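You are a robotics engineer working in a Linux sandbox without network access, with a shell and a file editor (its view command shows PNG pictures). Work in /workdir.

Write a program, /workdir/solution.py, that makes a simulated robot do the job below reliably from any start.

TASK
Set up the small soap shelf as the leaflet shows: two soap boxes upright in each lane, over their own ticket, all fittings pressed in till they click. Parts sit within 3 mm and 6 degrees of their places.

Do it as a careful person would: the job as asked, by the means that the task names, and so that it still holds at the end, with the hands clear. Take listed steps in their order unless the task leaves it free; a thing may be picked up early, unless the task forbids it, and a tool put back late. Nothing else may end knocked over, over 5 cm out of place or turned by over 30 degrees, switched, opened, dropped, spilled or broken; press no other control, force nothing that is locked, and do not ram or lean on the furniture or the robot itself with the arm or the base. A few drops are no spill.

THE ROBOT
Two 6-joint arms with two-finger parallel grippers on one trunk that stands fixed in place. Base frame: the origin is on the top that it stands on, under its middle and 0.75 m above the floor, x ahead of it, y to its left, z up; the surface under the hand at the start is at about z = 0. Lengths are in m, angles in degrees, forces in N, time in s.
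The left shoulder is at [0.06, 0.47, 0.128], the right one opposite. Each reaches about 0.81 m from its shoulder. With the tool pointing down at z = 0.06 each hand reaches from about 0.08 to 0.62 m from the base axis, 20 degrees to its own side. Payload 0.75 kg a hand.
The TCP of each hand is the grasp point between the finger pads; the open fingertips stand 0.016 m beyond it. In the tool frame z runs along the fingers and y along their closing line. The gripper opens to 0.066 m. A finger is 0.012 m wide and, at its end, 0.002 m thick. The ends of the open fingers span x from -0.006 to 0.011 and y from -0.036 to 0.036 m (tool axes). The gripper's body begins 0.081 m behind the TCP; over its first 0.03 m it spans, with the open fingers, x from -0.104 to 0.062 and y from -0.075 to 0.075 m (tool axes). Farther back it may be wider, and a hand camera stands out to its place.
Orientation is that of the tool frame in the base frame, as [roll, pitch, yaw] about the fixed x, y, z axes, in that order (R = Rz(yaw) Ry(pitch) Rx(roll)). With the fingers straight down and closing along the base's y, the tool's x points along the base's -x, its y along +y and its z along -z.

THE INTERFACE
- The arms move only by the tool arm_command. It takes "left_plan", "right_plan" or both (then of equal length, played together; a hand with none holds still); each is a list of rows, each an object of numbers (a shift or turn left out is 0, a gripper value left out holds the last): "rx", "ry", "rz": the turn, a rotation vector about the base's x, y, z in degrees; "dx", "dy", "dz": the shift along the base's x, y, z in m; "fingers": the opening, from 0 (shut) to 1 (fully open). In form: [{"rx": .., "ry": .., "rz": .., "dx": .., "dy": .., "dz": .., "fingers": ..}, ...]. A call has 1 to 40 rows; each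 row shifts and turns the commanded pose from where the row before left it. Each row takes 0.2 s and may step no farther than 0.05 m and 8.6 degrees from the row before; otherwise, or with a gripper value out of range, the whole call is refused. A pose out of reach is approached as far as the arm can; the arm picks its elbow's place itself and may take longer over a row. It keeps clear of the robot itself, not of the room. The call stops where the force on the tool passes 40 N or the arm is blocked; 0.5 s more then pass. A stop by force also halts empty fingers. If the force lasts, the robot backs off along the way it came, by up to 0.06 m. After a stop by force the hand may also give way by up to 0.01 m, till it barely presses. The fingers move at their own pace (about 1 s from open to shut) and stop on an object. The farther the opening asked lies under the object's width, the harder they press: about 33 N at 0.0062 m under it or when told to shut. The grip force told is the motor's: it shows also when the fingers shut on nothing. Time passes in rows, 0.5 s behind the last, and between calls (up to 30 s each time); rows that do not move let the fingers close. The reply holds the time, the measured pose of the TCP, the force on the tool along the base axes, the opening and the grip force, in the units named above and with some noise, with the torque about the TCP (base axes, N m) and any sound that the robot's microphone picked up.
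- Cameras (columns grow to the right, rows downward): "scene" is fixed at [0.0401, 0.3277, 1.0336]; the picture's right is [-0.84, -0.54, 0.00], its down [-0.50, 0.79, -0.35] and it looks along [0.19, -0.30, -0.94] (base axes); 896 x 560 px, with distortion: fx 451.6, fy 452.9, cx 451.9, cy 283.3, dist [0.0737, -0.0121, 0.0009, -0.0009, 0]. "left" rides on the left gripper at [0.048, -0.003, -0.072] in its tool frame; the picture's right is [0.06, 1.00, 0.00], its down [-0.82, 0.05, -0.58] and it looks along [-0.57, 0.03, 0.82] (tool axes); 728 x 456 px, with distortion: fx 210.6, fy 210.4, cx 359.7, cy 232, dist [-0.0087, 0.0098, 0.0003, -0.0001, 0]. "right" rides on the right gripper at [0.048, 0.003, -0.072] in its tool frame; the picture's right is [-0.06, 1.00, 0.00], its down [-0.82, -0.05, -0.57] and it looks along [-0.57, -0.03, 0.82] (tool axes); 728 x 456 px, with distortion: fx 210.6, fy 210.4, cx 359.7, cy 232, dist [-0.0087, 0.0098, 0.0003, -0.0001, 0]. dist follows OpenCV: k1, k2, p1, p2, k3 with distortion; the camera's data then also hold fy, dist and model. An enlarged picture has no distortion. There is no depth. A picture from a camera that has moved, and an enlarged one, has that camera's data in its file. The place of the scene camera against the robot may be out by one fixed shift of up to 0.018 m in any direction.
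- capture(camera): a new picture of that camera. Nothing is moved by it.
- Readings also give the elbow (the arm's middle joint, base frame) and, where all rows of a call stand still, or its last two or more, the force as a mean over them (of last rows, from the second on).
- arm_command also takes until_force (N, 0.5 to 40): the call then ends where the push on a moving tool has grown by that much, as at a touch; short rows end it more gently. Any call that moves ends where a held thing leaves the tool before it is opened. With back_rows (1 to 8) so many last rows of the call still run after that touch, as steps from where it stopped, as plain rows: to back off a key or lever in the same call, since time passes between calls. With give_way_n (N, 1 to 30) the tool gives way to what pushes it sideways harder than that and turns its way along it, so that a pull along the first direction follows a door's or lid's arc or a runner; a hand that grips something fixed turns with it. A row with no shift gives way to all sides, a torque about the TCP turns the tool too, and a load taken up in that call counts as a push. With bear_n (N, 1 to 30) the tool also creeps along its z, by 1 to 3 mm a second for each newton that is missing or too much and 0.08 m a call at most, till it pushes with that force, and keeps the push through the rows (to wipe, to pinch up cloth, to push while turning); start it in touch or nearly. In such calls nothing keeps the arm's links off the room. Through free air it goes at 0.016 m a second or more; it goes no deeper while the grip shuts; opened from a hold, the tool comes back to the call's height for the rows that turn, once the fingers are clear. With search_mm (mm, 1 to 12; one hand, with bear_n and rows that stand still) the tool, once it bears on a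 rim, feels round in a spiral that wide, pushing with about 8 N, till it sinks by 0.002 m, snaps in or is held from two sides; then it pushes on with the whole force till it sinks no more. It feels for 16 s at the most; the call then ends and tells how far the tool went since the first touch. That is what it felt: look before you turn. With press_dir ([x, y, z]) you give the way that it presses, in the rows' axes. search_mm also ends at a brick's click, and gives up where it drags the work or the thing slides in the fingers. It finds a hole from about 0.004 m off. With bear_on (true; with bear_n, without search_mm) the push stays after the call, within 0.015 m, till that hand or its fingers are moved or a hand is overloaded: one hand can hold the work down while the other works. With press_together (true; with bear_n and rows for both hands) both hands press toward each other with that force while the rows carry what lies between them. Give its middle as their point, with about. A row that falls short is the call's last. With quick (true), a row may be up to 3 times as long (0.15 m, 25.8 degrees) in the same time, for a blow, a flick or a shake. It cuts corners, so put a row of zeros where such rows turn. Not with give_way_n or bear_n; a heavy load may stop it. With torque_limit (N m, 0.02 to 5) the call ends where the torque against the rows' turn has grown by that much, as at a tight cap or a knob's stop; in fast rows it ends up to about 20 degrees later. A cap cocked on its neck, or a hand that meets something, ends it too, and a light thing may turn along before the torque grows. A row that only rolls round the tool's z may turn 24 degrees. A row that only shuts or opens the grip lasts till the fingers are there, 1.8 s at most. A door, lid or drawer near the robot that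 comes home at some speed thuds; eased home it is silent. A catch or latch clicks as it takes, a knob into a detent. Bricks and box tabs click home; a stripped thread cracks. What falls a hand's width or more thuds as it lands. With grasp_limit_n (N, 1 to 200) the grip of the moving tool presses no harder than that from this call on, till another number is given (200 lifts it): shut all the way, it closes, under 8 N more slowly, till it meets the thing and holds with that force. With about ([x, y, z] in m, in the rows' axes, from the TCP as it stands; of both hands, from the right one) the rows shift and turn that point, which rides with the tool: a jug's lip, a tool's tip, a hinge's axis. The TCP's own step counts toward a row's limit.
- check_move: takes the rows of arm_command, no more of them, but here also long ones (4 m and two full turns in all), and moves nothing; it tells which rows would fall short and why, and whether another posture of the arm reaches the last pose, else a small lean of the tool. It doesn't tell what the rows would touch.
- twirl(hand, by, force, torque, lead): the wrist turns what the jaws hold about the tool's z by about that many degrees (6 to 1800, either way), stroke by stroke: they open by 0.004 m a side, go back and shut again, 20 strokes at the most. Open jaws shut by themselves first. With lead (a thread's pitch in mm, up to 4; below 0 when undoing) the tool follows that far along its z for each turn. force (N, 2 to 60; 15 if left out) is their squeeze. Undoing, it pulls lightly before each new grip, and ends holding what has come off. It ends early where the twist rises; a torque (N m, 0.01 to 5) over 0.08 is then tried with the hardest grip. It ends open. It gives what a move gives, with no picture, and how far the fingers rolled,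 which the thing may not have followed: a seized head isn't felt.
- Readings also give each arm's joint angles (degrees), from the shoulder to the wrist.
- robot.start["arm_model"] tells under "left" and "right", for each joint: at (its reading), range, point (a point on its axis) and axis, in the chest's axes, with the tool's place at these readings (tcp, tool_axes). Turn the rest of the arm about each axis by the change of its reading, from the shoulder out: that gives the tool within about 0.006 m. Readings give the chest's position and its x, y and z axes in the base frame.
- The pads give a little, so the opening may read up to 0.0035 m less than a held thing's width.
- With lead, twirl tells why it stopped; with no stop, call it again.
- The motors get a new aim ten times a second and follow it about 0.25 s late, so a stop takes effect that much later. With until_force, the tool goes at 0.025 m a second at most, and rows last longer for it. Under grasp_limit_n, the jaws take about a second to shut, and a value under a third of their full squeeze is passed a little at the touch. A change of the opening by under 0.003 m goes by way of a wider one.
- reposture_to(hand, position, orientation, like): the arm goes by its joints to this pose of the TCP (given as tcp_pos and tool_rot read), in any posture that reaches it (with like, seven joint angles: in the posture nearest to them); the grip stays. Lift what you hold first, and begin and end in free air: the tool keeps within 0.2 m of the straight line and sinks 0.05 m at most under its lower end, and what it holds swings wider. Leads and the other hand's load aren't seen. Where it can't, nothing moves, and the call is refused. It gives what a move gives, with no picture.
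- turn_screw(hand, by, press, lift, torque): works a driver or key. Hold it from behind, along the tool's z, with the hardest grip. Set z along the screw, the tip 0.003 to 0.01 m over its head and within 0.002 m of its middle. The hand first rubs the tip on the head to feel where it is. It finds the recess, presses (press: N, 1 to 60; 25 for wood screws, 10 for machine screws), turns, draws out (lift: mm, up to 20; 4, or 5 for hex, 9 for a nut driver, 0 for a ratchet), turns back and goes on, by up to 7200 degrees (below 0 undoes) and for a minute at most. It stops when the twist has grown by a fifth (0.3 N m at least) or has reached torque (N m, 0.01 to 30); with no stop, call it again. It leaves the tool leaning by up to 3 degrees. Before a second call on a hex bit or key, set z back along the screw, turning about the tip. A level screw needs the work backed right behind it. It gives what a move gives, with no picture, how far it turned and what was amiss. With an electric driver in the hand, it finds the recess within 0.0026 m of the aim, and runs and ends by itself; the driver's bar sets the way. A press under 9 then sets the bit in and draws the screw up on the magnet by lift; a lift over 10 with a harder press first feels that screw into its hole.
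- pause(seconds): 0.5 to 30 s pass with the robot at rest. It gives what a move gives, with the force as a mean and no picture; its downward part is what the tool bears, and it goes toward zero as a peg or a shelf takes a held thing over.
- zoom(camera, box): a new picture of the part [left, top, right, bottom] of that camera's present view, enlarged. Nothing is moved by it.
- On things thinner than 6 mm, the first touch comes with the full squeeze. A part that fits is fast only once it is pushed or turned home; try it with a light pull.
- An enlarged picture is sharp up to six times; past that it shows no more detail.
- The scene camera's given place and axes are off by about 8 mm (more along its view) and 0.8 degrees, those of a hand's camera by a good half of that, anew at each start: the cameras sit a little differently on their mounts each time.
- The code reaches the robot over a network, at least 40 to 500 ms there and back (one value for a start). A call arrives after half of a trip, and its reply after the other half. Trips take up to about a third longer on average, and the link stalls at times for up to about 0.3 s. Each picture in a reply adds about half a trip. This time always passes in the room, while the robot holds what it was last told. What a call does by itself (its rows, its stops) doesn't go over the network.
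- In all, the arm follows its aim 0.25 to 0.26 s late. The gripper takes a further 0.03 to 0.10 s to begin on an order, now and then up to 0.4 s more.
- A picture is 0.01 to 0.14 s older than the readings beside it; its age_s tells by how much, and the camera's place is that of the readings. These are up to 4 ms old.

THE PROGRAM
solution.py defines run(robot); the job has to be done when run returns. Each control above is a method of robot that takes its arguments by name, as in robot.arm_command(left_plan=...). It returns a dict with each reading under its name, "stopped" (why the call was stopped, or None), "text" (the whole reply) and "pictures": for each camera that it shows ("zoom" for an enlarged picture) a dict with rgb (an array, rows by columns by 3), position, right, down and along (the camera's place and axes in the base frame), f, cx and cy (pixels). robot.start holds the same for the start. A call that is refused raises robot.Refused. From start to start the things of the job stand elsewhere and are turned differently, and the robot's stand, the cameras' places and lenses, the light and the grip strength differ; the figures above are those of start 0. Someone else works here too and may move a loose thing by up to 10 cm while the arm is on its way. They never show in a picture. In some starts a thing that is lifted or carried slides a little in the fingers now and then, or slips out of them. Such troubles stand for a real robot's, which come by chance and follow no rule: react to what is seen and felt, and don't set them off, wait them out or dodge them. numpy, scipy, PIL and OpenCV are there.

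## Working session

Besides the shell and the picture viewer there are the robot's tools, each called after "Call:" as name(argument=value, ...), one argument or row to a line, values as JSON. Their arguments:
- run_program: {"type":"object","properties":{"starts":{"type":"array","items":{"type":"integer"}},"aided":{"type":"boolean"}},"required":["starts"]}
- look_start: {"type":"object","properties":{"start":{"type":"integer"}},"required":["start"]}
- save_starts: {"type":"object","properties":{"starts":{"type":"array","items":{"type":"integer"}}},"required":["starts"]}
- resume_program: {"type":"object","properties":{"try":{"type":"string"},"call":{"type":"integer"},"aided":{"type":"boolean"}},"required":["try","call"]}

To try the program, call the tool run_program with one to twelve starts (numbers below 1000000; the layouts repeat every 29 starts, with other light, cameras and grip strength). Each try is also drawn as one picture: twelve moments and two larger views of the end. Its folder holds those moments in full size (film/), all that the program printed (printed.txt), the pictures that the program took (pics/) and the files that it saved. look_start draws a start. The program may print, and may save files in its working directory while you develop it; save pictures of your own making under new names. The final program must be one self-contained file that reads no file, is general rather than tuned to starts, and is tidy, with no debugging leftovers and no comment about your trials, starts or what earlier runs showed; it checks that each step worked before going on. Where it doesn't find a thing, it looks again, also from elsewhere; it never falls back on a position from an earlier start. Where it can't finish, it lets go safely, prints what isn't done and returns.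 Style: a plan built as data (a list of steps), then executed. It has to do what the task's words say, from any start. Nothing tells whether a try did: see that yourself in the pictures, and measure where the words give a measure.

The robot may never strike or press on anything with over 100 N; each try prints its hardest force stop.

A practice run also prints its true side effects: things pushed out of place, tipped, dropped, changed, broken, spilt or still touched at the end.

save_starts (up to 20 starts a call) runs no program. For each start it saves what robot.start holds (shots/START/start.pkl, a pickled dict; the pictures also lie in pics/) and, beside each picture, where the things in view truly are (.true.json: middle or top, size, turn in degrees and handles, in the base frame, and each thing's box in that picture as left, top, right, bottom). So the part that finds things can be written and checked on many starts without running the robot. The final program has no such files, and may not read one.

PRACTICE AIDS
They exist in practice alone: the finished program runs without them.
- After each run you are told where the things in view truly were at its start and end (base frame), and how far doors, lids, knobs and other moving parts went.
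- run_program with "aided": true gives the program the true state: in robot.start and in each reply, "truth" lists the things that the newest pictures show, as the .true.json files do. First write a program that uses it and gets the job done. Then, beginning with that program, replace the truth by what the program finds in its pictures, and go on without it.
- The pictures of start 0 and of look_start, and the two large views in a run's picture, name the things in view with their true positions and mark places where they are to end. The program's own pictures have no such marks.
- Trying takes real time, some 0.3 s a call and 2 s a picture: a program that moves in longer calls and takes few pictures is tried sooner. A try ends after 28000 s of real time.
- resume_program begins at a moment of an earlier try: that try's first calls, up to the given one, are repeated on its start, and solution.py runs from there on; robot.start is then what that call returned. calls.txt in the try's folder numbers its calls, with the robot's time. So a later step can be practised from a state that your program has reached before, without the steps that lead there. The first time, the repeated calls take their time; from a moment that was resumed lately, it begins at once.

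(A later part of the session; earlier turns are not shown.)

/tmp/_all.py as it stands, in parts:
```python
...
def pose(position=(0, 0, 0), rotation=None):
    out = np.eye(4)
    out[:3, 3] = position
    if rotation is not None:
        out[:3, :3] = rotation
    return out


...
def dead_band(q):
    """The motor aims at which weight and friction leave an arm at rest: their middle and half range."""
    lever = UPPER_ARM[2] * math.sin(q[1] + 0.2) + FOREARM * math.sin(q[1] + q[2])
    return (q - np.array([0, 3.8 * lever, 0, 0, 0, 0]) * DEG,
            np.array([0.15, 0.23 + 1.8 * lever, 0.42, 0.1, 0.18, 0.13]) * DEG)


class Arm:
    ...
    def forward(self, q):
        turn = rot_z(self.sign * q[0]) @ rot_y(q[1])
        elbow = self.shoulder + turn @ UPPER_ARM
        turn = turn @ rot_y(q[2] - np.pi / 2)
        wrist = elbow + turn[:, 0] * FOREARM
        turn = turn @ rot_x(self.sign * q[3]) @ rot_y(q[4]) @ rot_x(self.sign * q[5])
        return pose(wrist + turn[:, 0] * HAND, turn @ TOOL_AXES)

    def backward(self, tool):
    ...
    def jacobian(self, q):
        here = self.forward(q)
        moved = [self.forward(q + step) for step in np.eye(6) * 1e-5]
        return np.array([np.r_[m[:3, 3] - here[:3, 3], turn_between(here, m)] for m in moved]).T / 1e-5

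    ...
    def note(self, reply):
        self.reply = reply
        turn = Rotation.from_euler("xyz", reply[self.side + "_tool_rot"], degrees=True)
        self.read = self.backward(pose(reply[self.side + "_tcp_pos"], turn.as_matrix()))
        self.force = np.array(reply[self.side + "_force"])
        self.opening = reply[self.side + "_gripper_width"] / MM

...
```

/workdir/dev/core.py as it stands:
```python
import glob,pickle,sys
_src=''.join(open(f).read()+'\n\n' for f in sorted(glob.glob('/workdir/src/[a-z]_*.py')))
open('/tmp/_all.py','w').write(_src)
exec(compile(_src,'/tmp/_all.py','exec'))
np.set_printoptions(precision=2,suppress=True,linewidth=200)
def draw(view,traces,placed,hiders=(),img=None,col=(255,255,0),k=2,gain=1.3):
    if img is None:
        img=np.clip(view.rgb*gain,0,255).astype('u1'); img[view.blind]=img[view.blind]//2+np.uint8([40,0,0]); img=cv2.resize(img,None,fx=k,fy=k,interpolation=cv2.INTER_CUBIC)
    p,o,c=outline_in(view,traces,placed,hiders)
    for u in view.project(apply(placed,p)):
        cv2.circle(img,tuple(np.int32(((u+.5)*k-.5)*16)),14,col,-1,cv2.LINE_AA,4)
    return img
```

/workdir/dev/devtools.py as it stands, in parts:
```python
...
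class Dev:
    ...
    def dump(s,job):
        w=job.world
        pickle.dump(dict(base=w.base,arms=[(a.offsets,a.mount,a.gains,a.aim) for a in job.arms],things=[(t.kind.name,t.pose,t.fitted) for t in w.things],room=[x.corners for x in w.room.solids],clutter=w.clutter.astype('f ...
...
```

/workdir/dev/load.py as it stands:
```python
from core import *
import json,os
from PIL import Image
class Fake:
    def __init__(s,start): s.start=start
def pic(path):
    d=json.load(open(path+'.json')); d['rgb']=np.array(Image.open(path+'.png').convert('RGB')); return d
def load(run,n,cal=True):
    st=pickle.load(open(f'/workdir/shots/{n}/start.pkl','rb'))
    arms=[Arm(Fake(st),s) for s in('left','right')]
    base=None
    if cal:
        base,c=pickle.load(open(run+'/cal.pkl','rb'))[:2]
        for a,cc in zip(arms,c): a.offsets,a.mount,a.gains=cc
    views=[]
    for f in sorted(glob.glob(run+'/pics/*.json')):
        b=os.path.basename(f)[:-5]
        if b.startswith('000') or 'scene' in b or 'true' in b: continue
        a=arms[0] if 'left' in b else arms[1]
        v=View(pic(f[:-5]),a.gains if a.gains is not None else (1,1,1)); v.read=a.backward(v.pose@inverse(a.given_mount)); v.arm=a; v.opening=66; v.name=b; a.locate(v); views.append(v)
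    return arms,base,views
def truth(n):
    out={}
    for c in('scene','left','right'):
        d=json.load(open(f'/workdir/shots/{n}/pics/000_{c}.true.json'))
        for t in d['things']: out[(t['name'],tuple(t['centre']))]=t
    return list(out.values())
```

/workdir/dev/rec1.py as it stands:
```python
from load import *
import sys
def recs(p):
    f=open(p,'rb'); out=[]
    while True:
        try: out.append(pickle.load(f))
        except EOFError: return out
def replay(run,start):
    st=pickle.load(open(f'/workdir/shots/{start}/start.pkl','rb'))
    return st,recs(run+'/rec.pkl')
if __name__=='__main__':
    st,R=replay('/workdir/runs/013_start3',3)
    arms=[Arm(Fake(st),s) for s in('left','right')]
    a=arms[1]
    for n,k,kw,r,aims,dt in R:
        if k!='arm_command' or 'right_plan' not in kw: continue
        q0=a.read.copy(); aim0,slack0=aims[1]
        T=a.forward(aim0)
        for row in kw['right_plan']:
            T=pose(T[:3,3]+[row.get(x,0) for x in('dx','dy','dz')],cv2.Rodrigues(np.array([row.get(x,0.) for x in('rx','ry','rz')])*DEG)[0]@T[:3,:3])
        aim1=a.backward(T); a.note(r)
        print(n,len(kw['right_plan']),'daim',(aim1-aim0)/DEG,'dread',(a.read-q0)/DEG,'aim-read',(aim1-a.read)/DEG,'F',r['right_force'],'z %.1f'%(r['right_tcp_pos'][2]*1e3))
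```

```bash
cd /workdir; for s in 1 2 4; do grep -B5 -A2 "pop" runs/017_start$s/log.txt | cut -c1-160; echo ======; done; cat > dev/t15.py <<'E'
from rec1 import *
run=sys.argv[1]; lo,hi=int(sys.argv[2]),int(sys.argv[3])
for n,k,kw,r,aims,dt in recs(run+'/rec.pkl'):
    if lo<=n<=hi:
        if k!='arm_command': print(n,k); continue
        side='left' if 'left_plan' in kw else 'right'; rows=kw[side+'_plan']
        d=np.array([[row.get(x,0) for x in('dx','dy','dz','rx','ry','rz')] for row in rows]).sum(0)*[1e3,1e3,1e3,1,1,1]
        print(n,side,len(rows),d,[row['fingers'] for row in rows if 'fingers' in row],'tcp',np.array(r[side+'_tcp_pos'])*1e3,'F',r[side+'_force'],'open %.1f'%(r[side+'_gripper_width']*1e3),'t',r['t'])
E
cd dev; python3 t15.py ../runs/017_start1 246 253; python3 t15.py ../runs/017_start2 115 122;python3 t15.py ../runs/017_start2 438 445
```

```text
    at [0.3 -1.1 1.8] [-0.1 -0.1 -0.0] F [1.1 1.9 3.0] 
    at [-0.8 0.2 -0.1] [0.3 0.1 0.0] F [0.6 1.0 1.0] 
    at [0.1 -0.1 1.4] [-0.0 -0.0 0.1] F [2.7 1.5 2.3] 
    >> call 249  : snap
    at [-0.3 -0.6 -2.2] [-0.1 0.2 -0.0] F [0.1 -2.2 9.3] snap
    >> call 250  : pop
  check 0.74 102 [0.0 0.4 0.4 0.2 0.0 -0.7] | true-mine [-0.0 -0.4 1.1] yaw -0.3 tilt 0 vs 0.2
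#9 call 254 t=515 the lavender box at -84, -18 mm on the base left final from [118.8 28.5 26.0] tips (0, 0, 38) slant 0/0
======
    at [-0.9 -0.1 1.0] [-0.2 -0.3 0.1] F [-1.1 1.3 1.2] 
    at [0.0 0.4 0.8] [0.4 0.1 0.1] F [0.4 0.7 2.7] 
    at [0.2 0.4 3.5] [0.1 0.2 -0.3] F [-1.2 -1.4 7.1] 
    >> call 117  : snap
    at [0.4 -0.6 -0.0] [0.0 -0.1 -0.1] F [-1.4 3.7 9.3] snap
    >> call 119  : pop
  check 1.00 206 [0.6 -0.9 0.5 -0.3 0.2 -0.0] | true-mine [-0.4 0.9 0.5] yaw 0.0 tilt 0 vs 0.4
#3 call 122 t=279 the divider at 42, 14 mm on the base left final from [247.4 412.4 23.0] tips (0, 0, 18) slant 5/5
--
  base 0.84 355 [0.3 -0.4 -0.1 -0.2 -0.0 0.0]
    at [-1.4 0.3 2.6] [0.0 0.2 0.0] F [0.4 0.5 1.1] 
    at [0.4 0.4 0.3] [0.4 0.1 -0.2] F [-0.6 1.1 1.9] 
    >> call 137  : snap
    at [0.2 0.4 1.1] [-0.0 0.2 0.0] F [-0.9 1.0 3.3] snap
    >> call 138  : pop
  check 1.00 206 [0.4 0.2 0.6 -0.3 0.2 0.0] | true-mine [-0.4 -0.9 0.4] yaw -0.0 tilt 0 vs 0.3
#4 call 142 t=312 the divider at 126, 14 mm on the base left final from [364.2 374.8 23.0] tips (0, 0, 18) slant 15/15
--
    at [-0.7 0.5 -4.0] [-0.5 0.0 -0.1] F [-0.5 0.1 1.4] 
    at [0.7 -0.5 -1.6] [-0.3 -0.1 -0.0] F [0.0 8.9 -0.8] 
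    at [-0.2 -0.4 0.2] [-0.0 0.1 -0.1] F [1.3 -3.1 0.1] 
    >> call 441  : snap
    at [0.2 0.2 -2.0] [0.1 -0.0 0.0] F [-0.3 3.2 7.3] snap
    >> call 442  : pop
  check 0.88 85 [0.4 -0.3 -0.3 -0.5 -0.0 -0.3] | far
#18 call 446 t=836 the back stop at 84, 44.4 mm on the base left final from [550.3 319.1 28.0] tips (0, 9, 37) slant 20/20
--
    at [-1.1 -0.7 -2.8] [-0.3 0.2 0.0] F [0.1 6.9 -0.6] 
    at [0.2 -1.0 2.0] [0.3 -0.1 -0.0] F [-0.3 0.5 1.3] 
    at [0.3 -1.3 -1.0] [0.1 -0.1 -0.1] F [1.4 8.0 6.4] 
    >> call 462  : snap
    at [0.8 -1.1 -2.0] [-0.0 -0.2 -0.2] F [2.7 15.9 11.0] snap
    >> call 465  : pop
  check 0.98 62 [0.4 -1.1 -0.2 -0.1 -0.0 0.0] | true-mine [-0.3 0.5 0.2] yaw -0.0 tilt 0 vs 0.1
#19 call 467 t=872 the lavender ticket at -84, -64.7 mm on the base left final from [422.7 264.1 15.5] tips (0, 1, 12) slant 0/0
--
  base 0.99 81 [-0.6 -0.8 -0.5 -0.2 -0.0 0.1]
    at [-0.3 -0.8 4.6] [-0.2 -0.1 0.3] F [-5.7 -7.7 0.1] 
    at [-0.1 -0.4 -0.7] [-0.2 0.3 -0.2] F [-0.5 -1.6 2.4] 
    >> call 550  : snap
    at [0.5 -1.2 4.7] [-0.6 -0.2 0.1] F [-4.9 -5.1 12.3] snap
    >> call 552  : pop
  check 0.82 104 [-1.0 -1.0 -0.4 -0.1 0.0 1.3] | no truth
======
    at [-0.1 0.1 -1.4] [-0.3 0.2 0.2] F [-2.2 -0.4 1.1] 
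    at [0.9 -0.1 2.7] [0.3 -0.4 -0.1] F [-2.1 -1.7 3.9] 
    at [0.8 -0.7 -0.6] [0.2 -0.3 -0.1] F [-1.3 0.1 8.7] 
    >> call 205  : snap
    at [1.0 -0.1 -1.8] [0.2 -0.3 0.1] F [-0.3 1.2 12.4] snap
    >> call 206  : pop
  check 0.74 97 [-0.5 0.3 0.4 0.1 -0.0 -0.3] | true-mine [0.3 -0.3 1.1] yaw 0.3 tilt 0 vs 0.1
#7 call 210 t=441 the front fence at 84, -36 mm on the base left RELAY to [220.0 180.0 0.0] from [610.8 303.0 13.5] tips (12, 0, 11) slant 30/30
--
    at [1.7 0.8 4.6] [0.1 -0.6 -0.1] F [-0.8 -1.4 2.4] 
    at [1.1 -0.8 -1.0] [-0.0 -0.1 -0.3] F [4.4 0.7 5.5] 
    at [1.1 -0.8 -1.2] [0.1 -0.1 -0.4] F [5.0 0.8 10.9] 
    >> call 246  : snap
    at [1.6 -0.4 -2.0] [0.2 -0.1 -0.4] F [9.2 4.6 13.0] snap
    >> call 248  : pop
  check 0.64 85 [-0.6 0.4 0.2 0.2 -0.0 -0.7] | true-mine [0.4 -0.3 1.3] yaw 0.7 tilt 0 vs 0.2
#9 call 251 t=218 the lavender box at -84, -18 mm on the base right RELAY to [140.0 140.0 0.0] from [397.4 -332.9 26.0] tips (0, 0, 38) slant 15/15
======
246 left 3 [ 1.86 -5.29 33.55 -3.29 -1.47  0.02] [] tcp [335.8 -60.5  62. ] F [-1.5, 1.2, -2.8] open 2.0 t 504.3
247 left 4 [  0.93   7.21 -40.53   3.31   1.44   0.18] [] tcp [336.3 -57.6  51.8] F [1.0, -0.6, 1.0] open 2.0 t 505.8
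248 left 3 [ -1.16  -1.1  -10.91  -0.16   0.34  -0.1 ] [] tcp [336.1 -58.4  42.3] F [1.5, -2.7, 2.3] open 2.0 t 507.1
249 left 3 [ -0.47   5.25 -12.83   1.86   0.29  -0.11] [] tcp [335.6 -58.1  38.7] F [-2.2, -0.1, 9.3] open 2.0 t 508.5
250 left 2 [ 0.63 -7.75 25.82 -2.93 -0.92  0.11] [] tcp [335.8 -58.3  42. ] F [-3.9, 7.5, -2.4] open 2.0 t 509.6
251 left 1 [0. 0. 0. 0. 0. 0.] [0.3333333333333333] tcp [336.3 -59.   41.9] F [4.4, -7.2, 0.0] open 21.8 t 510.9
252 left 9 [-0.34  0.27 62.77 -1.52 -0.67  0.33] [] tcp [335.5 -58.8  87.5] F [-0.7, 0.0, -3.7] open 21.8 t 513.5
253 left 1 [0. 0. 0. 0. 0. 0.] [1.0] tcp [336.1 -58.4  90.3] F [1.3, -4.3, -2.1] open 66.0 t 515.0
115 left 3 [ -1.4    0.8  -27.15   1.76   1.2   -0.18] [] tcp [280.1  28.6  64.2] F [-0.1, -0.8, 2.7] open 1.8 t 269.9
116 left 3 [ -0.04   0.   -11.51   0.22   0.13   0.01] [] tcp [280.   28.5  55.8] F [0.7, 1.7, 7.1] open 1.8 t 271.2
117 left 2 [-1.64  3.34 -8.8   1.12  0.56 -0.01] [] tcp [279.7  29.3  52.3] F [2.6, -3.0, 9.3] open 2.0 t 272.3
118 left 2 [ 4.09 -4.61 20.27 -2.31 -1.15  0.17] [] tcp [280.2  29.2  52. ] F [0.0, 0.9, -7.9] open 1.8 t 273.4
119 left 1 [0. 0. 0. 0. 0. 0.] [0.3333333333333333] tcp [279.8  29.4  52.7] F [-0.4, -1.2, 0.9] open 21.8 t 274.8
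120 left 8 [ 0.44 -0.45 58.02 -1.3  -0.79 -0.3 ] [] tcp [280.   28.5  97.6] F [0.2, -1.1, -3.1] open 21.8 t 277.1
121 left 1 [0. 0. 0. 0. 0. 0.] [1.0] tcp [281.1  28.6  99.2] F [0.3, -0.3, -3.6] open 65.5 t 278.6
122 capture
438 left 2 [ 0.27 -0.11  0.98 -0.17 -0.14  0.  ] [] tcp [252.1 -22.   72.8] F [1.7, -3.4, -2.1] open 2.9 t 824.6
439 left 2 [ 0.3  -0.2   0.81 -0.17 -0.13  0.  ] [] tcp [253.  -22.3  74. ] F [3.7, -8.0, -0.5] open 2.9 t 825.8
440 left 6 [ -1.65   1.92 -32.01   2.16   1.15   0.14] [] tcp [252.5 -21.   63.8] F [-2.3, 2.5, 0.1] open 2.9 t 827.7
441 left 3 [-1.22  2.68 -9.78  1.11  0.49  0.01] [] tcp [252.4 -21.7  61.6] F [1.4, -2.9, 7.3] open 2.9 t 829.0
442 left 2 [ 3.25 -4.65 20.72 -2.44 -1.12 -0.04] [] tcp [252.7 -21.4  63. ] F [-1.0, 3.0, -1.2] open 2.9 t 830.1
443 left 1 [0. 0. 0. 0. 0. 0.] [0.21212121212121213] tcp [253.  -22.5  63.1] F [1.4, -5.0, 0.3] open 13.9 t 831.7
444 left 9 [-0.64  0.79 60.48 -1.39 -0.55 -0.68] [] tcp [253.1 -23.2 112.8] F [0.5, -2.3, -2.6] open 13.9 t 834.2
445 left 1 [0. 0. 0. 0. 0. 0.] [1.0] tcp [253.3 -23.2 113.4] F [2.5, -5.6, -1.0] open 66.1 t 835.8
```

```bash
cd /workdir; sed -n 152,190p runs/017_start0/log.txt | cut -c1-170; echo; sed -n 258,345p runs/017_start1/log.txt | cut -c1-170; echo; sed -n 84,100p runs/017_start2/log.txt | cut -c1-170
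```

```text
    at [0.2 0.5 -0.3] [-0.1 -0.1 -0.1] F [-0.5 0.5 1.5] 
    at [0.1 -0.4 0.3] [-0.2 0.1 -0.1] F [-1.5 0.3 1.5] 
    at [-0.8 -0.6 -0.4] [-0.2 -0.0 0.0] F [-0.7 0.5 1.2] 
    at [-0.4 -0.5 -1.1] [-0.1 -0.0 0.1] F [-1.9 0.6 1.5] 
  check 0.93 176 [-1.0 -0.5 -1.1 0.1 0.1 0.2] | true-mine [-0.0 0.5 1.1] yaw -0.2 tilt 0 vs 0.2
#13 call 332 t=673 the lavender box at -84, 13.5 mm on the base right final from [272.9 -291.7 26.0] tips (0, 0, 38) slant 20/23
  seen 0.93 132 [-0.2 -0.1 -1.8 0.0 0.1 -0.3] | true-mine [-0.6 -0.9 1.8] yaw 0.8 tilt 0 vs 0.1
    at [0.6 0.3 -0.4] [-0.0 -0.1 -0.3] F [-1.3 0.2 2.4] 
    at [-0.7 -1.1 0.4] [-0.0 -0.0 0.1] F [0.3 1.2 2.1] 
    at [-0.1 0.3 0.9] [0.1 0.3 -0.0] F [-1.4 0.2 2.4] 
  gripped 29.3 of 30 F 32.9
  held 0.99 92 [-4.7 -0.1 -6.2 -0.0 3.0 -0.3] open 29.3 | true-mine [-0.8 -1.2 1.5] yaw 0.6 tilt 12 vs 11.7
  TROUBLE at call 342: the lavender box has slid in the fingers; open 29.3 tips [368.0 58.9 121.7]
  held 0.95 100 [1.5 0.0 -0.6 -0.3 -2.4 -0.2] open 29.3 | true-mine [0.8 -0.8 1.8] yaw 0.4 tilt 0 vs 2.0
    at [-0.1 -0.9 -0.3] [-0.1 -0.1 -0.3] F [-0.0 0.8 1.7] 
    at [-0.4 -0.2 0.1] [-0.2 0.1 0.0] F [-1.1 0.5 1.4] 
    at [0.8 0.2 -1.2] [-0.0 -0.2 0.1] F [-0.7 1.5 6.1] 
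#14 call 351 t=716 the lavender box at -84, 13.5 mm on the base right final from [260.0 -340.0 26.0] tips (0, 0, 38) slant 20/23
  seen 1.00 142 [-1.3 -0.0 -1.9 -0.0 -0.0 0.2] | true-mine [1.6 -0.9 1.9] yaw 0.4 tilt 0 vs 0.1
    at [-0.3 -0.6 -0.2] [0.1 0.0 0.3] F [-0.1 0.8 2.8] 
    at [-0.7 0.6 -0.4] [0.1 -0.0 0.1] F [-0.7 0.5 3.0] 
    at [0.3 0.2 -0.0] [-0.0 -0.0 -0.1] F [-1.2 1.0 2.0] 
  gripped 29.3 of 30 F 33.2
  held 0.97 89 [-0.1 -0.2 -5.5 -0.1 0.8 -0.2] open 29.3 | true-mine [-0.9 -0.2 1.7] yaw 0.2 tilt 11 vs 10.9
  TROUBLE at call 361: the lavender box has slid in the fingers; open 29.3 tips [366.7 60.3 120.5]
  held 0.93 98 [2.3 0.1 -3.1 -0.2 -3.0 -0.3] open 29.3 | true-mine [1.4 -0.8 2.6] yaw 0.6 tilt 1 vs 2.8
    at [-0.2 -0.6 0.2] [-0.1 0.0 -0.0] F [0.4 0.1 0.5] 
    at [-0.4 -0.3 0.8] [-0.2 0.0 0.0] F [-1.9 -0.3 1.3] 
    at [-0.6 0.4 -1.3] [-0.2 0.1 -0.0] F [-0.2 1.3 3.7] 
#15 call 370 t=754 the lavender box at -84, 13.5 mm on the base right final from [260.0 -340.0 26.0] tips (0, 0, 38) slant 20/23
  seen 1.00 142 [-0.1 1.1 -2.1 -0.0 -0.0 0.1] | true-mine [2.3 -0.8 2.1] yaw 0.5 tilt 0 vs 0.0
    at [1.2 0.0 0.4] [0.4 0.2 -0.1] F [-0.6 0.2 3.0] 
    at [0.3 0.4 0.4] [-0.0 -0.1 -0.1] F [-0.4 0.7 0.8] 
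    at [0.1 0.7 -0.1] [-0.1 -0.1 -0.2] F [-0.1 1.9 2.8] 
  gripped 29.3 of 30 F 33.3
  held 0.95 84 [1.0 0.1 -0.2 0.3 -0.0 0.2] open 29.3 | true-mine [-0.5 -1.0 1.9] yaw 0.7 tilt 10 vs 10.1
  base 0.97 115 [0.7 -0.2 -0.5 -0.0 -0.1 0.0]
    at [0.7 0.5 1.7] [0.1 0.1 -0.1] F [9.8 -7.3 -3.9] 
    at [0.0 0.0 -0.6] [-0.0 -0.1 -0.2] F [-10.2 8.4 0.1] 

    >> call 493  : snap
    at [-0.6 -0.9 -1.4] [0.1 0.2 -0.0] F [3.1 1.6 13.8] snap
  check 0.68 103 [0.3 -0.6 -0.6 -0.2 -0.0 0.5] | true-mine [-0.3 0.2 1.1] yaw -0.5 tilt 1 vs 0.2
#21 call 498 t=908 the olive ticket at 0, -64.7 mm on the base right final from [479.8 -96.1 15.5] tips (0, 1, 12) slant 0/0
  seen 0.98 120 [0.0 -0.4 -1.5 0.2 0.0 1.5] | far
    at [-1.7 0.2 -0.0] [0.3 0.1 0.0] F [-2.2 2.4 2.3] 
    at [0.6 0.8 0.7] [-0.1 0.4 0.0] F [-2.7 2.5 1.9] 
    at [0.8 0.6 -0.1] [-0.1 -0.2 0.0] F [-1.2 2.5 2.1] 
  gripped 52.8 of 54 F 30.4
  held 1.00 52 [-0.1 1.5 -3.8 -0.1 0.2 -0.5] open 52.8 | far
  base 0.93 195 [0.1 -0.4 0.0 -0.0 -0.1 -0.1]
    at [-1.2 -0.4 5.5] [0.3 0.4 -0.1] F [-6.0 3.4 0.5] 
    at [0.8 0.2 1.2] [0.2 0.4 -0.3] F [-10.1 4.2 0.1] 
    at [-1.4 0.1 5.2] [0.2 0.6 -0.2] F [-4.7 1.1 14.6] 
    >> call 516 stopped in row 3 (right hand): the force on the tool passed its limit at 40 N (the readings are from after the stop); the commanded pose is now the measur
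  TROUBLE at call 516: the right arm stopped: stopped in row 3 (right hand): the force on the tool passed its limit at 40 N (the readings are from after the stop); the co
  held 0.98 51 [-0.0 -0.3 -0.3 -0.2 0.0 -0.1] open 52.8 | far
  base 0.96 203 [-0.1 -0.1 -0.2 -0.0 0.0 -0.1]
    at [-1.0 1.6 4.5] [0.1 0.3 0.2] F [-2.1 1.3 1.3] 
    at [-0.2 0.6 2.0] [0.2 -0.1 0.1] F [-2.1 1.6 2.2] 
    at [-0.0 -1.5 1.5] [-0.1 0.1 0.1] F [-3.7 1.0 8.3] 
    >> call 528  : snap
stops so far: 1, the hardest at 40 N
    at [-0.3 -1.8 -0.6] [0.1 0.1 0.1] F [-3.4 1.4 11.3] snap
stops so far: 1, the hardest at 40 N
  check 0.97 118 [-0.0 -0.5 -0.2 -0.7 0.0 -0.1] | far
#22 call 533 t=957 the orange ticket at 84, -64.7 mm on the base left final from [525.9 389.5 15.5] tips (0, 1, 12) slant 0/0
  seen 0.91 138 [-1.3 -0.9 0.9 -0.0 -0.1 -0.8] | far
    at [-1.5 -1.1 -0.4] [0.2 0.1 0.2] F [-0.4 1.8 2.3] 
    at [1.1 -0.0 0.6] [0.2 0.1 -0.2] F [0.4 1.4 1.7] 
    at [0.9 -0.5 0.4] [-0.2 0.1 -0.2] F [0.2 1.1 2.2] 
  gripped 52.8 of 54 F 30.2
  held 0.94 73 [0.2 0.5 1.1 -0.7 -0.3 0.3] open 52.8 | far
  base 0.99 106 [-0.6 0.9 -1.0 0.2 0.1 -0.1]
    at [-0.3 0.2 -0.7] [-0.0 -0.1 0.0] F [-11.7 -5.2 -1.7] 
    at [-0.8 0.2 0.6] [0.0 0.1 -0.1] F [2.6 1.3 3.0] 
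    at [0.2 -1.0 4.8] [0.1 -0.1 0.0] F [-1.1 -0.2 7.8] 
    >> call 548  : snap
stops so far: 1, the hardest at 40 N
    at [-0.0 -1.0 0.4] [-0.1 -0.2 0.0] F [-3.9 -1.2 10.7] snap
stops so far: 1, the hardest at 40 N
  check 0.55 84 [0.3 0.4 -0.6 0.2 0.1 -0.2] | far
#23 call 553 t=1019 the flag at 134, -65 mm on the base right final from [452.6 -285.0 52.3] tips (0, 0, 36) slant 0/0
  seen 0.98 107 [0.5 -0.3 -0.9 0.1 0.4 -0.7] | no truth
    at [-2.6 -0.5 -0.0] [0.3 0.2 0.0] F [-0.0 2.0 1.8] 
    at [-0.5 0.7 1.3] [0.2 0.1 -0.4] F [-0.8 1.3 2.3] 
    at [0.0 0.7 0.2] [-0.0 0.1 0.2] F [-0.5 1.1 2.7] 
  gripped 5.0 of 6 F 30.1
  held 0.79 77 [0.9 -0.2 0.2 -0.7 -0.6 -0.4] open 5.0 | no truth
  base 0.95 86 [-0.2 -0.8 -0.4 -0.2 -0.0 -0.0]
    at [-0.3 1.4 -0.8] [0.0 -0.1 -0.1] F [-2.7 1.8 2.3] 
    at [-0.8 -0.6 0.9] [0.1 0.2 -0.1] F [-1.2 0.6 1.9] 
    at [-2.6 1.7 7.7] [0.7 0.9 -0.0] F [-1.9 3.0 15.5] 
    at [-2.4 1.5 7.6] [0.8 1.1 0.1] F [-2.8 2.7 19.6] 
    at [-2.1 1.3 7.2] [0.8 1.0 0.1] F [-2.5 0.3 21.9] 
    at [-1.6 1.1 7.0] [0.4 1.1 0.2] F [-4.1 1.3 29.1] 
    at [-0.9 0.2 6.5] [0.3 0.9 0.3] F [-3.2 0.7 27.3] 
    at [-0.6 -0.5 5.9] [0.2 0.8 0.3] F [-3.4 0.1 29.0] 
    at [0.4 -1.6 4.5] [0.0 0.6 0.3] F [-5.1 0.5 31.0] 
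  TROUBLE at call 577: the flag does not click; open 5.3 tips [301.6 -100.5 51.9]
  held 0.87 79 [-4.9 0.3 5.1 1.1 7.8 -0.1] open 5.0 | no truth
  TROUBLE at call 581: the flag has slid in the fingers; open 5.0 tips [304.4 -99.6 99.5]
  held 0.95 74 [0.2 -0.0 0.8 -0.1 -2.3 -0.7] open 5.0 | no truth
  base 0.97 90 [-0.3 -1.0 -0.6 -0.3 0.0 -0.0]
    at [-0.4 -0.1 -0.4] [0.1 -0.1 0.1] F [-2.4 1.8 1.8] 
    at [-0.3 -0.2 1.8] [0.2 0.0 0.2] F [-2.1 0.7 1.6] 
    at [-1.2 1.8 5.3] [0.7 0.6 -0.3] F [-1.0 1.7 14.9] 
    at [-1.8 1.3 5.3] [0.7 0.7 -0.2] F [2.0 1.0 16.9] 
    at [-1.6 1.0 5.0] [0.7 0.7 -0.2] F [-1.9 2.5 25.4] 
    at [-1.2 1.0 4.5] [0.3 0.8 -0.1] F [0.5 1.7 26.9] 
    at [-0.5 0.6 3.7] [0.2 0.7 -0.1] F [0.9 2.1 29.9] 
    at [-0.3 0.2 2.5] [0.1 0.8 -0.2] F [0.4 2.8 31.0] 
  TROUBLE at call 594: the flag does not click; open 5.0 tips [303.4 -101.6 44.1]
  held 0.76 70 [-1.2 0.1 2.1 0.1 0.4 0.2] open 5.0 | no truth
  base 0.98 94 [-0.1 -0.9 -0.5 -0.2 -0.0 -0.0]
    at [-0.6 -0.2 -0.1] [-0.1 0.0 -0.0] F [-1.5 1.5 1.4] 
    at [-0.5 -0.1 0.3] [-0.1 0.1 0.1] F [-1.7 0.8 1.9] 
    at [-0.1 -0.6 0.0] [-0.2 0.0 0.1] F [-0.4 -0.5 2.2] 
    >> call 602  : snap
stops so far: 1, the hardest at 40 N
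    at [-0.1 -1.0 -1.2] [0.0 -0.1 -0.0] F [-1.7 1.4 11.9] snap
stops so far: 1, the hardest at 40 N
  check 0.90 106 [-0.1 -0.7 -0.3 -0.3 0.3 0.3] | no truth

    >> call 199  : snap
    at [-0.0 -0.7 1.0] [-0.2 -0.0 0.2] F [0.4 -2.8 8.3] snap
  check 0.83 112 [0.4 0.1 -0.5 0.0 -0.1 -0.1] | true-mine [-0.7 -0.1 1.0] yaw 0.1 tilt 0 vs 0.1
#7 call 204 t=421 the front fence at 84, -36 mm on the base left final from [468.2 25.9 13.5] tips (0, 0, 11) slant 10/10
  seen 0.93 136 [0.3 -0.7 -0.2 0.2 -0.2 1.1] | true-mine [-1.5 -1.2 0.7] yaw -0.2 tilt 0 vs 0.2
    at [0.2 1.8 5.6] [0.6 0.5 -0.2] F [4.5 -9.9 -0.5] 
    at [-0.3 -0.9 -4.7] [-0.2 -0.1 0.2] F [-1.6 2.0 1.7] 
  TROUBLE at call 213: something is in the way of the hand; open 22.1 tips [467.7 28.1 14.4]
  world: wanting [] []
#8 call 224 t=458 the front fence at 84, -36 mm on the base left final from [468.8 26.4 13.3] tips (0, 0, 11) slant 10/10
  seen 0.93 136 [0.2 -0.2 -0.6 -0.0 -0.2 0.1] | true-mine [-1.6 -0.9 1.3] yaw -0.4 tilt 0 vs 0.4
    at [-1.3 0.8 7.1] [0.6 0.4 0.2] F [4.1 -10.7 -1.6] 
    at [-0.3 1.4 1.2] [0.1 0.0 0.1] F [-5.5 10.5 0.0] 
    at [0.1 1.1 0.7] [0.2 0.1 -0.1] F [-5.0 9.8 -0.6] 
  gripped 1.8 of 3 F 33.1
  held 0.82 61 [-1.0 0.0 -2.8 -0.8 0.4 0.0] open 1.8 | true-mine [1.3 0.7 2.5] yaw -0.6 tilt 0 vs 1.1
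  base 0.77 138 [0.2 -0.3 -0.6 -0.2 -0.0 0.1]
```

```bash
cd /workdir/dev; python3 t15.py ../runs/017_start1 509 517;  python3 t15.py ../runs/017_start1 567 578; python3 t15.py ../runs/017_start2 206 214; cat load.py
```

```text
509 capture
510 right 3 [ -4.45   1.93 -27.21  -0.37  -0.23   0.74] [] tcp [309.3  41.9  73.3] F [3.4, 6.0, 0.5] open 52.8 t 982.5
511 right 3 [  1.68  -3.08 -27.93  -2.35   1.42  -0.26] [] tcp [308.7  40.1  62. ] F [0.2, -0.7, 0.8] open 52.8 t 983.8
512 right 3 [ 2.23  3.58 32.43  2.95 -1.38  0.  ] [] tcp [310.3  40.6  67.1] F [-0.9, -1.9, -2.9] open 52.8 t 985.1
513 right 2 [ -0.52  -1.06 -12.54  -0.26   0.17  -0.31] [] tcp [310.  40.  60.] F [4.2, 10.1, 0.1] open 52.8 t 986.3
514 right 2 [  0.18   0.31 -20.93  -2.03   0.95   0.4 ] [] tcp [309.8  40.1  59.7] F [-4.9, -8.4, -1.0] open 52.8 t 987.4
515 right 4 [ -0.63  -1.28 -16.06  -0.32   0.19  -0.43] [] tcp [309.9  42.2  53. ] F [1.1, 4.7, 14.6] open 52.8 t 989.0
516 right 3 [ -1.59  -3.14 -11.26  -1.26   0.63  -0.  ] [] tcp [309.2  41.   50.3] F [-0.5, 0.1, -4.1] open 52.8 t 990.5
517 right 2 [ 1.08  2.22 20.93  1.89 -0.92  0.  ] [] tcp [309.4  41.   50.6] F [4.8, 9.3, -3.4] open 52.8 t 991.7
567 right 2 [-0.81  1.04 16.63  1.89 -0.93 -0.02] [] tcp [306.3 -89.2  85.2] F [3.5, 5.7, -0.8] open 5.0 t 1081.0
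568 right 3 [ -0.41  -0.7  -24.45  -1.73   1.1    0.01] [] tcp [305.8 -88.1  78.3] F [0.6, 1.2, 1.9] open 5.0 t 1082.3
569 right 2 [ 1.6  -2.99 -0.88 -0.47  0.29 -0.2 ] [] tcp [304.9 -90.8  75.7] F [-1.7, -2.2, -0.3] open 5.0 t 1083.4
570 right 2 [ 4.53  7.19 21.75  3.08 -2.    0.07] [] tcp [307.1 -87.9  77.7] F [-0.9, 0.1, -2.4] open 5.0 t 1084.6
571 right 6 [ -3.38  -5.3  -31.88  -2.5    1.61   0.  ] [] tcp [307.9 -86.4  74.3] F [3.0, 1.9, 15.5] open 5.0 t 1086.5
572 right 2 [-2.16 -3.1  -7.85 -1.03  0.71 -0.02] [] tcp [307.7 -86.7  74.2] F [2.7, 2.8, 19.6] open 5.0 t 1087.8
573 right 2 [-1.6  -2.31 -5.54 -0.74  0.51 -0.01] [] tcp [307.5 -87.   73.8] F [0.3, 2.5, 21.9] open 5.0 t 1088.9
574 right 2 [-1.64 -2.35 -5.48 -0.73  0.51 -0.01] [] tcp [307.4 -87.5  73.6] F [1.3, 4.1, 29.1] open 5.0 t 1090.0
575 right 2 [-1.6  -2.46 -5.41 -0.75  0.49 -0.  ] [] tcp [306.5 -88.2  73.1] F [0.7, 3.2, 27.3] open 5.0 t 1091.3
576 right 1 [-1.3  -1.99 -4.28 -0.59  0.39 -0.  ] [] tcp [305.9 -88.4  72.4] F [0.1, 3.4, 29.0] open 5.0 t 1092.2
577 right 1 [-1.31 -2.01 -4.23 -0.59  0.38 -0.  ] [] tcp [304.8 -89.4  71. ] F [0.5, 5.1, 31.0] open 5.3 t 1093.2
578 right 4 [ 8.53 16.15 47.5   6.07 -3.72  0.39] [] tcp [305.2 -92.5  61.9] F [0.8, 0.4, -3.1] open 5.0 t 1094.9
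206 capture
207 left 3 [ 0.31 -3.02 28.33 -1.65 -1.99  1.12] [0.3333333333333333] tcp [472.   19.1  78.9] F [1.7, -1.6, -2.4] open 22.1 t 429.7
208 left 4 [  2.08  -2.63 -41.78   4.08   4.06  -0.5 ] [] tcp [474.1  15.4  64.5] F [-7.6, 7.8, -0.5] open 22.1 t 431.2
209 left 2 [ 1.8   2.53 -3.31  0.1   0.57  0.35] [] tcp [474.4  16.1  61.2] F [-8.1, 7.9, -1.2] open 22.1 t 432.4
210 left 2 [-0.03  0.09 20.75 -1.35 -1.37  0.09] [] tcp [474.6  16.1  60.7] F [2.0, -2.2, -1.9] open 22.1 t 433.5
211 left 4 [ -1.41   1.92 -43.06   1.89   1.71  -0.15] [] tcp [474.3  17.8  39.1] F [2.2, -1.3, 1.7] open 22.1 t 435.0
212 left 3 [ 3.32 -3.41 34.59 -2.19 -2.24 -0.16] [] tcp [476.   15.8  51.8] F [-0.3, 0.7, -2.4] open 22.1 t 436.3
213 left 2 [-1.76  1.94 -9.95  0.52  0.66  0.5 ] [] tcp [473.3  18.6  38.4] F [2.0, -2.9, -1.4] open 22.1 t 437.4
214 left 1 [ -1.59  -0.01 -13.23   0.85   0.8   -0.29] [] tcp [473.8  18.6  40.6] F [-4.6, 4.5, -0.6] open 22.1 t 438.3
from core import *
import json,os
from PIL import Image
class Fake:
    def __init__(s,start): s.start=start
def pic(path):
    d=json.load(open(path+'.json')); d['rgb']=np.array(Image.open(path+'.png').convert('RGB')); return d
def load(run,n,cal=True):
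    st=pickle.load(open(f'/workdir/shots/{n}/start.pkl','rb'))
    arms=[Arm(Fake(st),s) for s in('left','right')]
    base=None
    if cal:
        base,c=pickle.load(open(run+'/cal.pkl','rb'))[:2]
        for a,cc in zip(arms,c): a.offsets,a.mount,a.gains=cc
    views=[]
    for f in sorted(glob.glob(run+'/pics/*.json')):
        b=os.path.basename(f)[:-5]
        if b.startswith('000') or 'scene' in b or 'true' in b: continue
        a=arms[0] if 'left' in b else arms[1]
        v=View(pic(f[:-5]),a.gains if a.gains is not None else (1,1,1)); v.read=a.backward(v.pose@inverse(a.given_mount)); v.arm=a; v.opening=66; v.name=b; a.locate(v); views.append(v)
    return arms,base,views
def truth(n):
    out={}
    for c in('scene','left','right'):
        d=json.load(open(f'/workdir/shots/{n}/pics/000_{c}.true.json'))
        for t in d['things']: out[(t['name'],tuple(t['centre']))]=t
    return list(out.values())
```

```bash
cd /workdir/dev; cat > t16.py <<'E'
from rec1 import *
def trace(run,start):
    st=pickle.load(open(f'/workdir/shots/{start}/start.pkl','rb'))
    arms={s:Arm(Fake(st),s) for s in('left','right')}; cmd={s:None for s in arms}; out=[]
    for n,k,kw,r,aims,dt in recs(run+'/rec.pkl'):
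        if k!='arm_command': continue
        side='left' if 'left_plan' in kw else 'right'; a=arms[side]
        if cmd[side] is None: cmd[side]=a.forward(a.aim)
        T=cmd[side]; path=[a.backward(T)]; q0=a.read.copy(); op0=a.opening
        for row in kw[side+'_plan']:
            T=pose(T[:3,3]+[row.get(x,0) for x in('dx','dy','dz')],cv2.Rodrigues(np.array([row.get(x,0.) for x in('rx','ry','rz')])*DEG)[0]@T[:3,:3]); path.append(a.backward(T))
        a.note(r); cmd[side]=a.forward(a.read) if r['stopped'] else T
        out.append(dict(n=n,side=side,q0=q0,q1=a.read.copy(),path=np.array(path),F=a.force,M=np.array(r[side+'_moment']),J=a.jacobian(a.read),op=a.opening,grip=r[side+'_grip_force'],stopped=r['stopped'],mine=aims[side=='right'][0],z=r[side+'_tcp_pos'][2]))
    return out
if __name__=='__main__':
    D={s:trace(f'/workdir/runs/017_start{s}',s) for s in(0,1,2,4)}; pickle.dump(D,open('/tmp/tr.pkl','wb'))
    for s,lo,hi in((2,205,214),(1,510,517),(1,566,572)):
        for d in D[s]:
            if lo<=d['n']<=hi: print(d['n'],'q',d['q1'][1:3]/DEG,'daim',(d['path'][-1]-d['path'][0])/DEG,'dq',(d['q1']-d['q0'])/DEG,'aim-q',(d['path'][-1]-d['q1'])[:3]/DEG,'tau',(d['J'].T@np.r_[d['F'],d['M']])[:3],'band',[np.round(x[1]/DEG,2) for x in(dead_band(d['q1'])[0]-d['q1'],dead_band(d['q1'])[1])])
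E
python3 t16.py
```

```text
205 q [46.87 47.35] daim [ -22.63   31.18  -45.81    7.8     5.04 -122.36] dq [ -22.22   29.41  -45.72    7.23    4.72 -121.92] aim-q [-0.13 -1.21 -0.04] tau [ 0.05 -1.26 -1.25] band [np.float64(-2.11), np.float64(1.23)]
207 q [46.77 47.15] daim [ 0.4  -2.37 -0.56 -0.71  0.1   1.65] dq [ 0.21 -0.1  -0.19 -0.74 -0.04  1.72] aim-q [ 0.06 -3.48 -0.41] tau [-0.11  1.29  0.29] band [np.float64(-2.11), np.float64(1.23)]
208 q [51.91 39.72] daim [ 0.    8.15 -8.3  -0.16  5.91  0.48] dq [ 0.14  5.14 -7.43 -0.35  5.18  0.31] aim-q [-0.09 -0.47 -1.28] tau [0.23 0.86 2.23] band [np.float64(-2.16), np.float64(1.25)]
209 q [52.66 38.87] daim [-0.39  0.37 -0.11  0.33  0.22 -0.01] dq [-0.16  0.75 -0.86  0.27  0.74  0.1 ] aim-q [-0.32 -0.84 -0.54] tau [0.42 1.41 2.6 ] band [np.float64(-2.17), np.float64(1.26)]
210 q [52.75 38.79] daim [ 0.   -2.58  1.22  0.01 -0.58 -0.01] dq [-0.03  0.09 -0.08  0.05  0.01  0.15] aim-q [-0.28 -3.51  0.77] tau [-0.03  0.83 -0.09] band [np.float64(-2.17), np.float64(1.26)]
211 q [53.11 42.18] daim [ 0.    2.77  2.57 -0.   -2.73 -0.63] dq [-0.02  0.35  3.39 -0.1  -3.39 -0.35] aim-q [-0.27 -1.1  -0.05] tau [-0.45 -1.13 -0.99] band [np.float64(-2.16), np.float64(1.26)]
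212 q [52.95 40.15] daim [-0.   -2.55 -1.28  0.    0.72 -0.04] dq [-0.   -0.16 -2.03  0.01  1.54 -0.27] aim-q [-0.27 -3.49  0.7 ] tau [-0.15  1.47  0.9 ] band [np.float64(-2.17), np.float64(1.26)]
213 q [52.99 42.54] daim [-0.    0.03  1.71  0.   -0.98  0.36] dq [-0.06  0.04  2.39  0.25 -1.5   0.01] aim-q [-0.2  -3.5   0.02] tau [ 0.31  0.48 -0.36] band [np.float64(-2.16), np.float64(1.25)]
214 q [52.87 42.35] daim [ 0.1   1.27 -0.06  0.   -0.01 -0.2 ] dq [-0.02 -0.11 -0.19 -0.04  0.17  0.03] aim-q [-0.07 -2.12  0.16] tau [0.17 0.8  1.5 ] band [np.float64(-2.16), np.float64(1.25)]
510 q [46.45 47.15] daim [ 0.61  0.02  5.15 -0.35 -4.93 -0.12] dq [ 0.51 -0.55  5.13 -0.28 -4.71  0.13] aim-q [ 0.18 -3.64  1.49] tau [-0.25 -0.69 -1.69] band [np.float64(-2.1), np.float64(1.23)]
511 q [47.21 47.87] daim [-0.38  2.72  0.19  0.27 -0.17 -0.14] dq [-0.02  0.75  0.72  0.   -0.49 -0.1 ] aim-q [-0.18 -1.68  0.96] tau [-0.29 -0.31 -0.02] band [np.float64(-2.11), np.float64(1.23)]
512 q [47.04 47.22] daim [-0.06 -2.63 -1.16  0.06  0.53 -0.07] dq [-0.18 -0.17 -0.65  0.17  0.46 -0.21] aim-q [-0.06 -4.15  0.45] tau [-0.01  1.62  1.2 ] band [np.float64(-2.11), np.float64(1.23)]
513 q [46.42 49.76] daim [ 0.    0.08  2.23 -0.   -2.    0.32] dq [ 0.03 -0.62  2.55 -0.09 -2.5   0.33] aim-q [-0.09 -3.45  0.13] tau [ 0.39 -0.65 -2.41] band [np.float64(-2.1), np.float64(1.22)]
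514 q [47.03 48.65] daim [-0.    2.86 -1.41 -0.    0.79 -0.4 ] dq [-0.01  0.62 -1.11  0.09  1.08 -0.51] aim-q [-0.08 -1.2  -0.16] tau [0.39 1.15 2.45] band [np.float64(-2.11), np.float64(1.23)]
515 q [47.05 49.94] daim [ 0.    0.44  2.25 -0.   -2.32  0.43] dq [ 0.09  0.01  1.29 -0.01 -2.06  0.48] aim-q [-0.17 -0.78  0.8 ] tau [ 0.52 -8.25 -5.21] band [np.float64(-2.1), np.float64(1.23)]
516 q [47.18 50.19] daim [-0.    0.84  0.55  0.01  0.02 -0.  ] dq [-0.08  0.14  0.24  0.25  0.06 -0.1 ] aim-q [-0.09 -0.08  1.11] tau [0.28 2.15 1.11] band [np.float64(-2.1), np.float64(1.23)]
517 q [47.2 50.1] daim [ 0.  -2.1 -0.   0.   0.   0. ] dq [-0.02  0.01 -0.09  0.    0.07 -0.02] aim-q [ 0.02 -2.12  0.09] tau [-0.13  1.28 -1.29] band [np.float64(-2.1), np.float64(1.23)]
566 q [20.69 89.31] daim [ 0.24  1.77  3.97 -0.6  -6.54  0.28] dq [ 0.19  1.77  4.09 -0.5  -6.61 -0.01] aim-q [ 0.84 -0.06  2.99] tau [-0.02 -1.1  -1.57] band [np.float64(-1.68), np.float64(1.02)]
567 q [20.4  89.85] daim [ 0.07 -2.33  0.34  0.23 -0.1   0.01] dq [ 0.1  -0.29  0.54  0.06 -0.33 -0.02] aim-q [ 0.8  -2.1   2.79] tau [ 0.08  0.19 -1.68] band [np.float64(-1.67), np.float64(1.02)]
568 q [20.85 90.56] daim [-0.01  2.84  0.48 -0.01 -1.26  0.03] dq [ 0.13  0.45  0.71  0.   -1.38  0.24] aim-q [0.67 0.28 2.56] tau [ 0.09 -0.78 -0.81] band [np.float64(-1.67), np.float64(1.02)]
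569 q [21.12 90.64] daim [-0.38  0.1  -0.01  0.02  0.45 -0.2 ] dq [-0.1   0.26  0.08  0.02  0.6  -0.13] aim-q [0.39 0.12 2.48] tau [0.1  0.19 0.86] band [np.float64(-1.67), np.float64(1.02)]
570 q [21.1  90.29] daim [ 0.02 -2.25 -0.71 -0.05 -0.71 -0.  ] dq [-0.01 -0.02 -0.35 -0.06 -0.49 -0.06] aim-q [ 0.42 -2.11  2.12] tau [0.39 1.21 0.92] band [np.float64(-1.68), np.float64(1.02)]
571 q [21.08 91.07] daim [-0.01  3.04  1.61 -0.02 -1.68  0.06] dq [ 0.02 -0.02  0.78 -0.02 -1.7   0.07] aim-q [0.39 0.95 2.94] tau [-0.7  -6.98 -5.27] band [np.float64(-1.67), np.float64(1.02)]
572 q [20.89 91.4 ] daim [-0.    0.74  0.42  0.06  0.09 -0.01] dq [-0.01 -0.19  0.33  0.03 -0.37 -0.11] aim-q [0.4  1.88 3.03] tau [-0.32 -9.12 -6.92] band [np.float64(-1.66), np.float64(1.02)]
```

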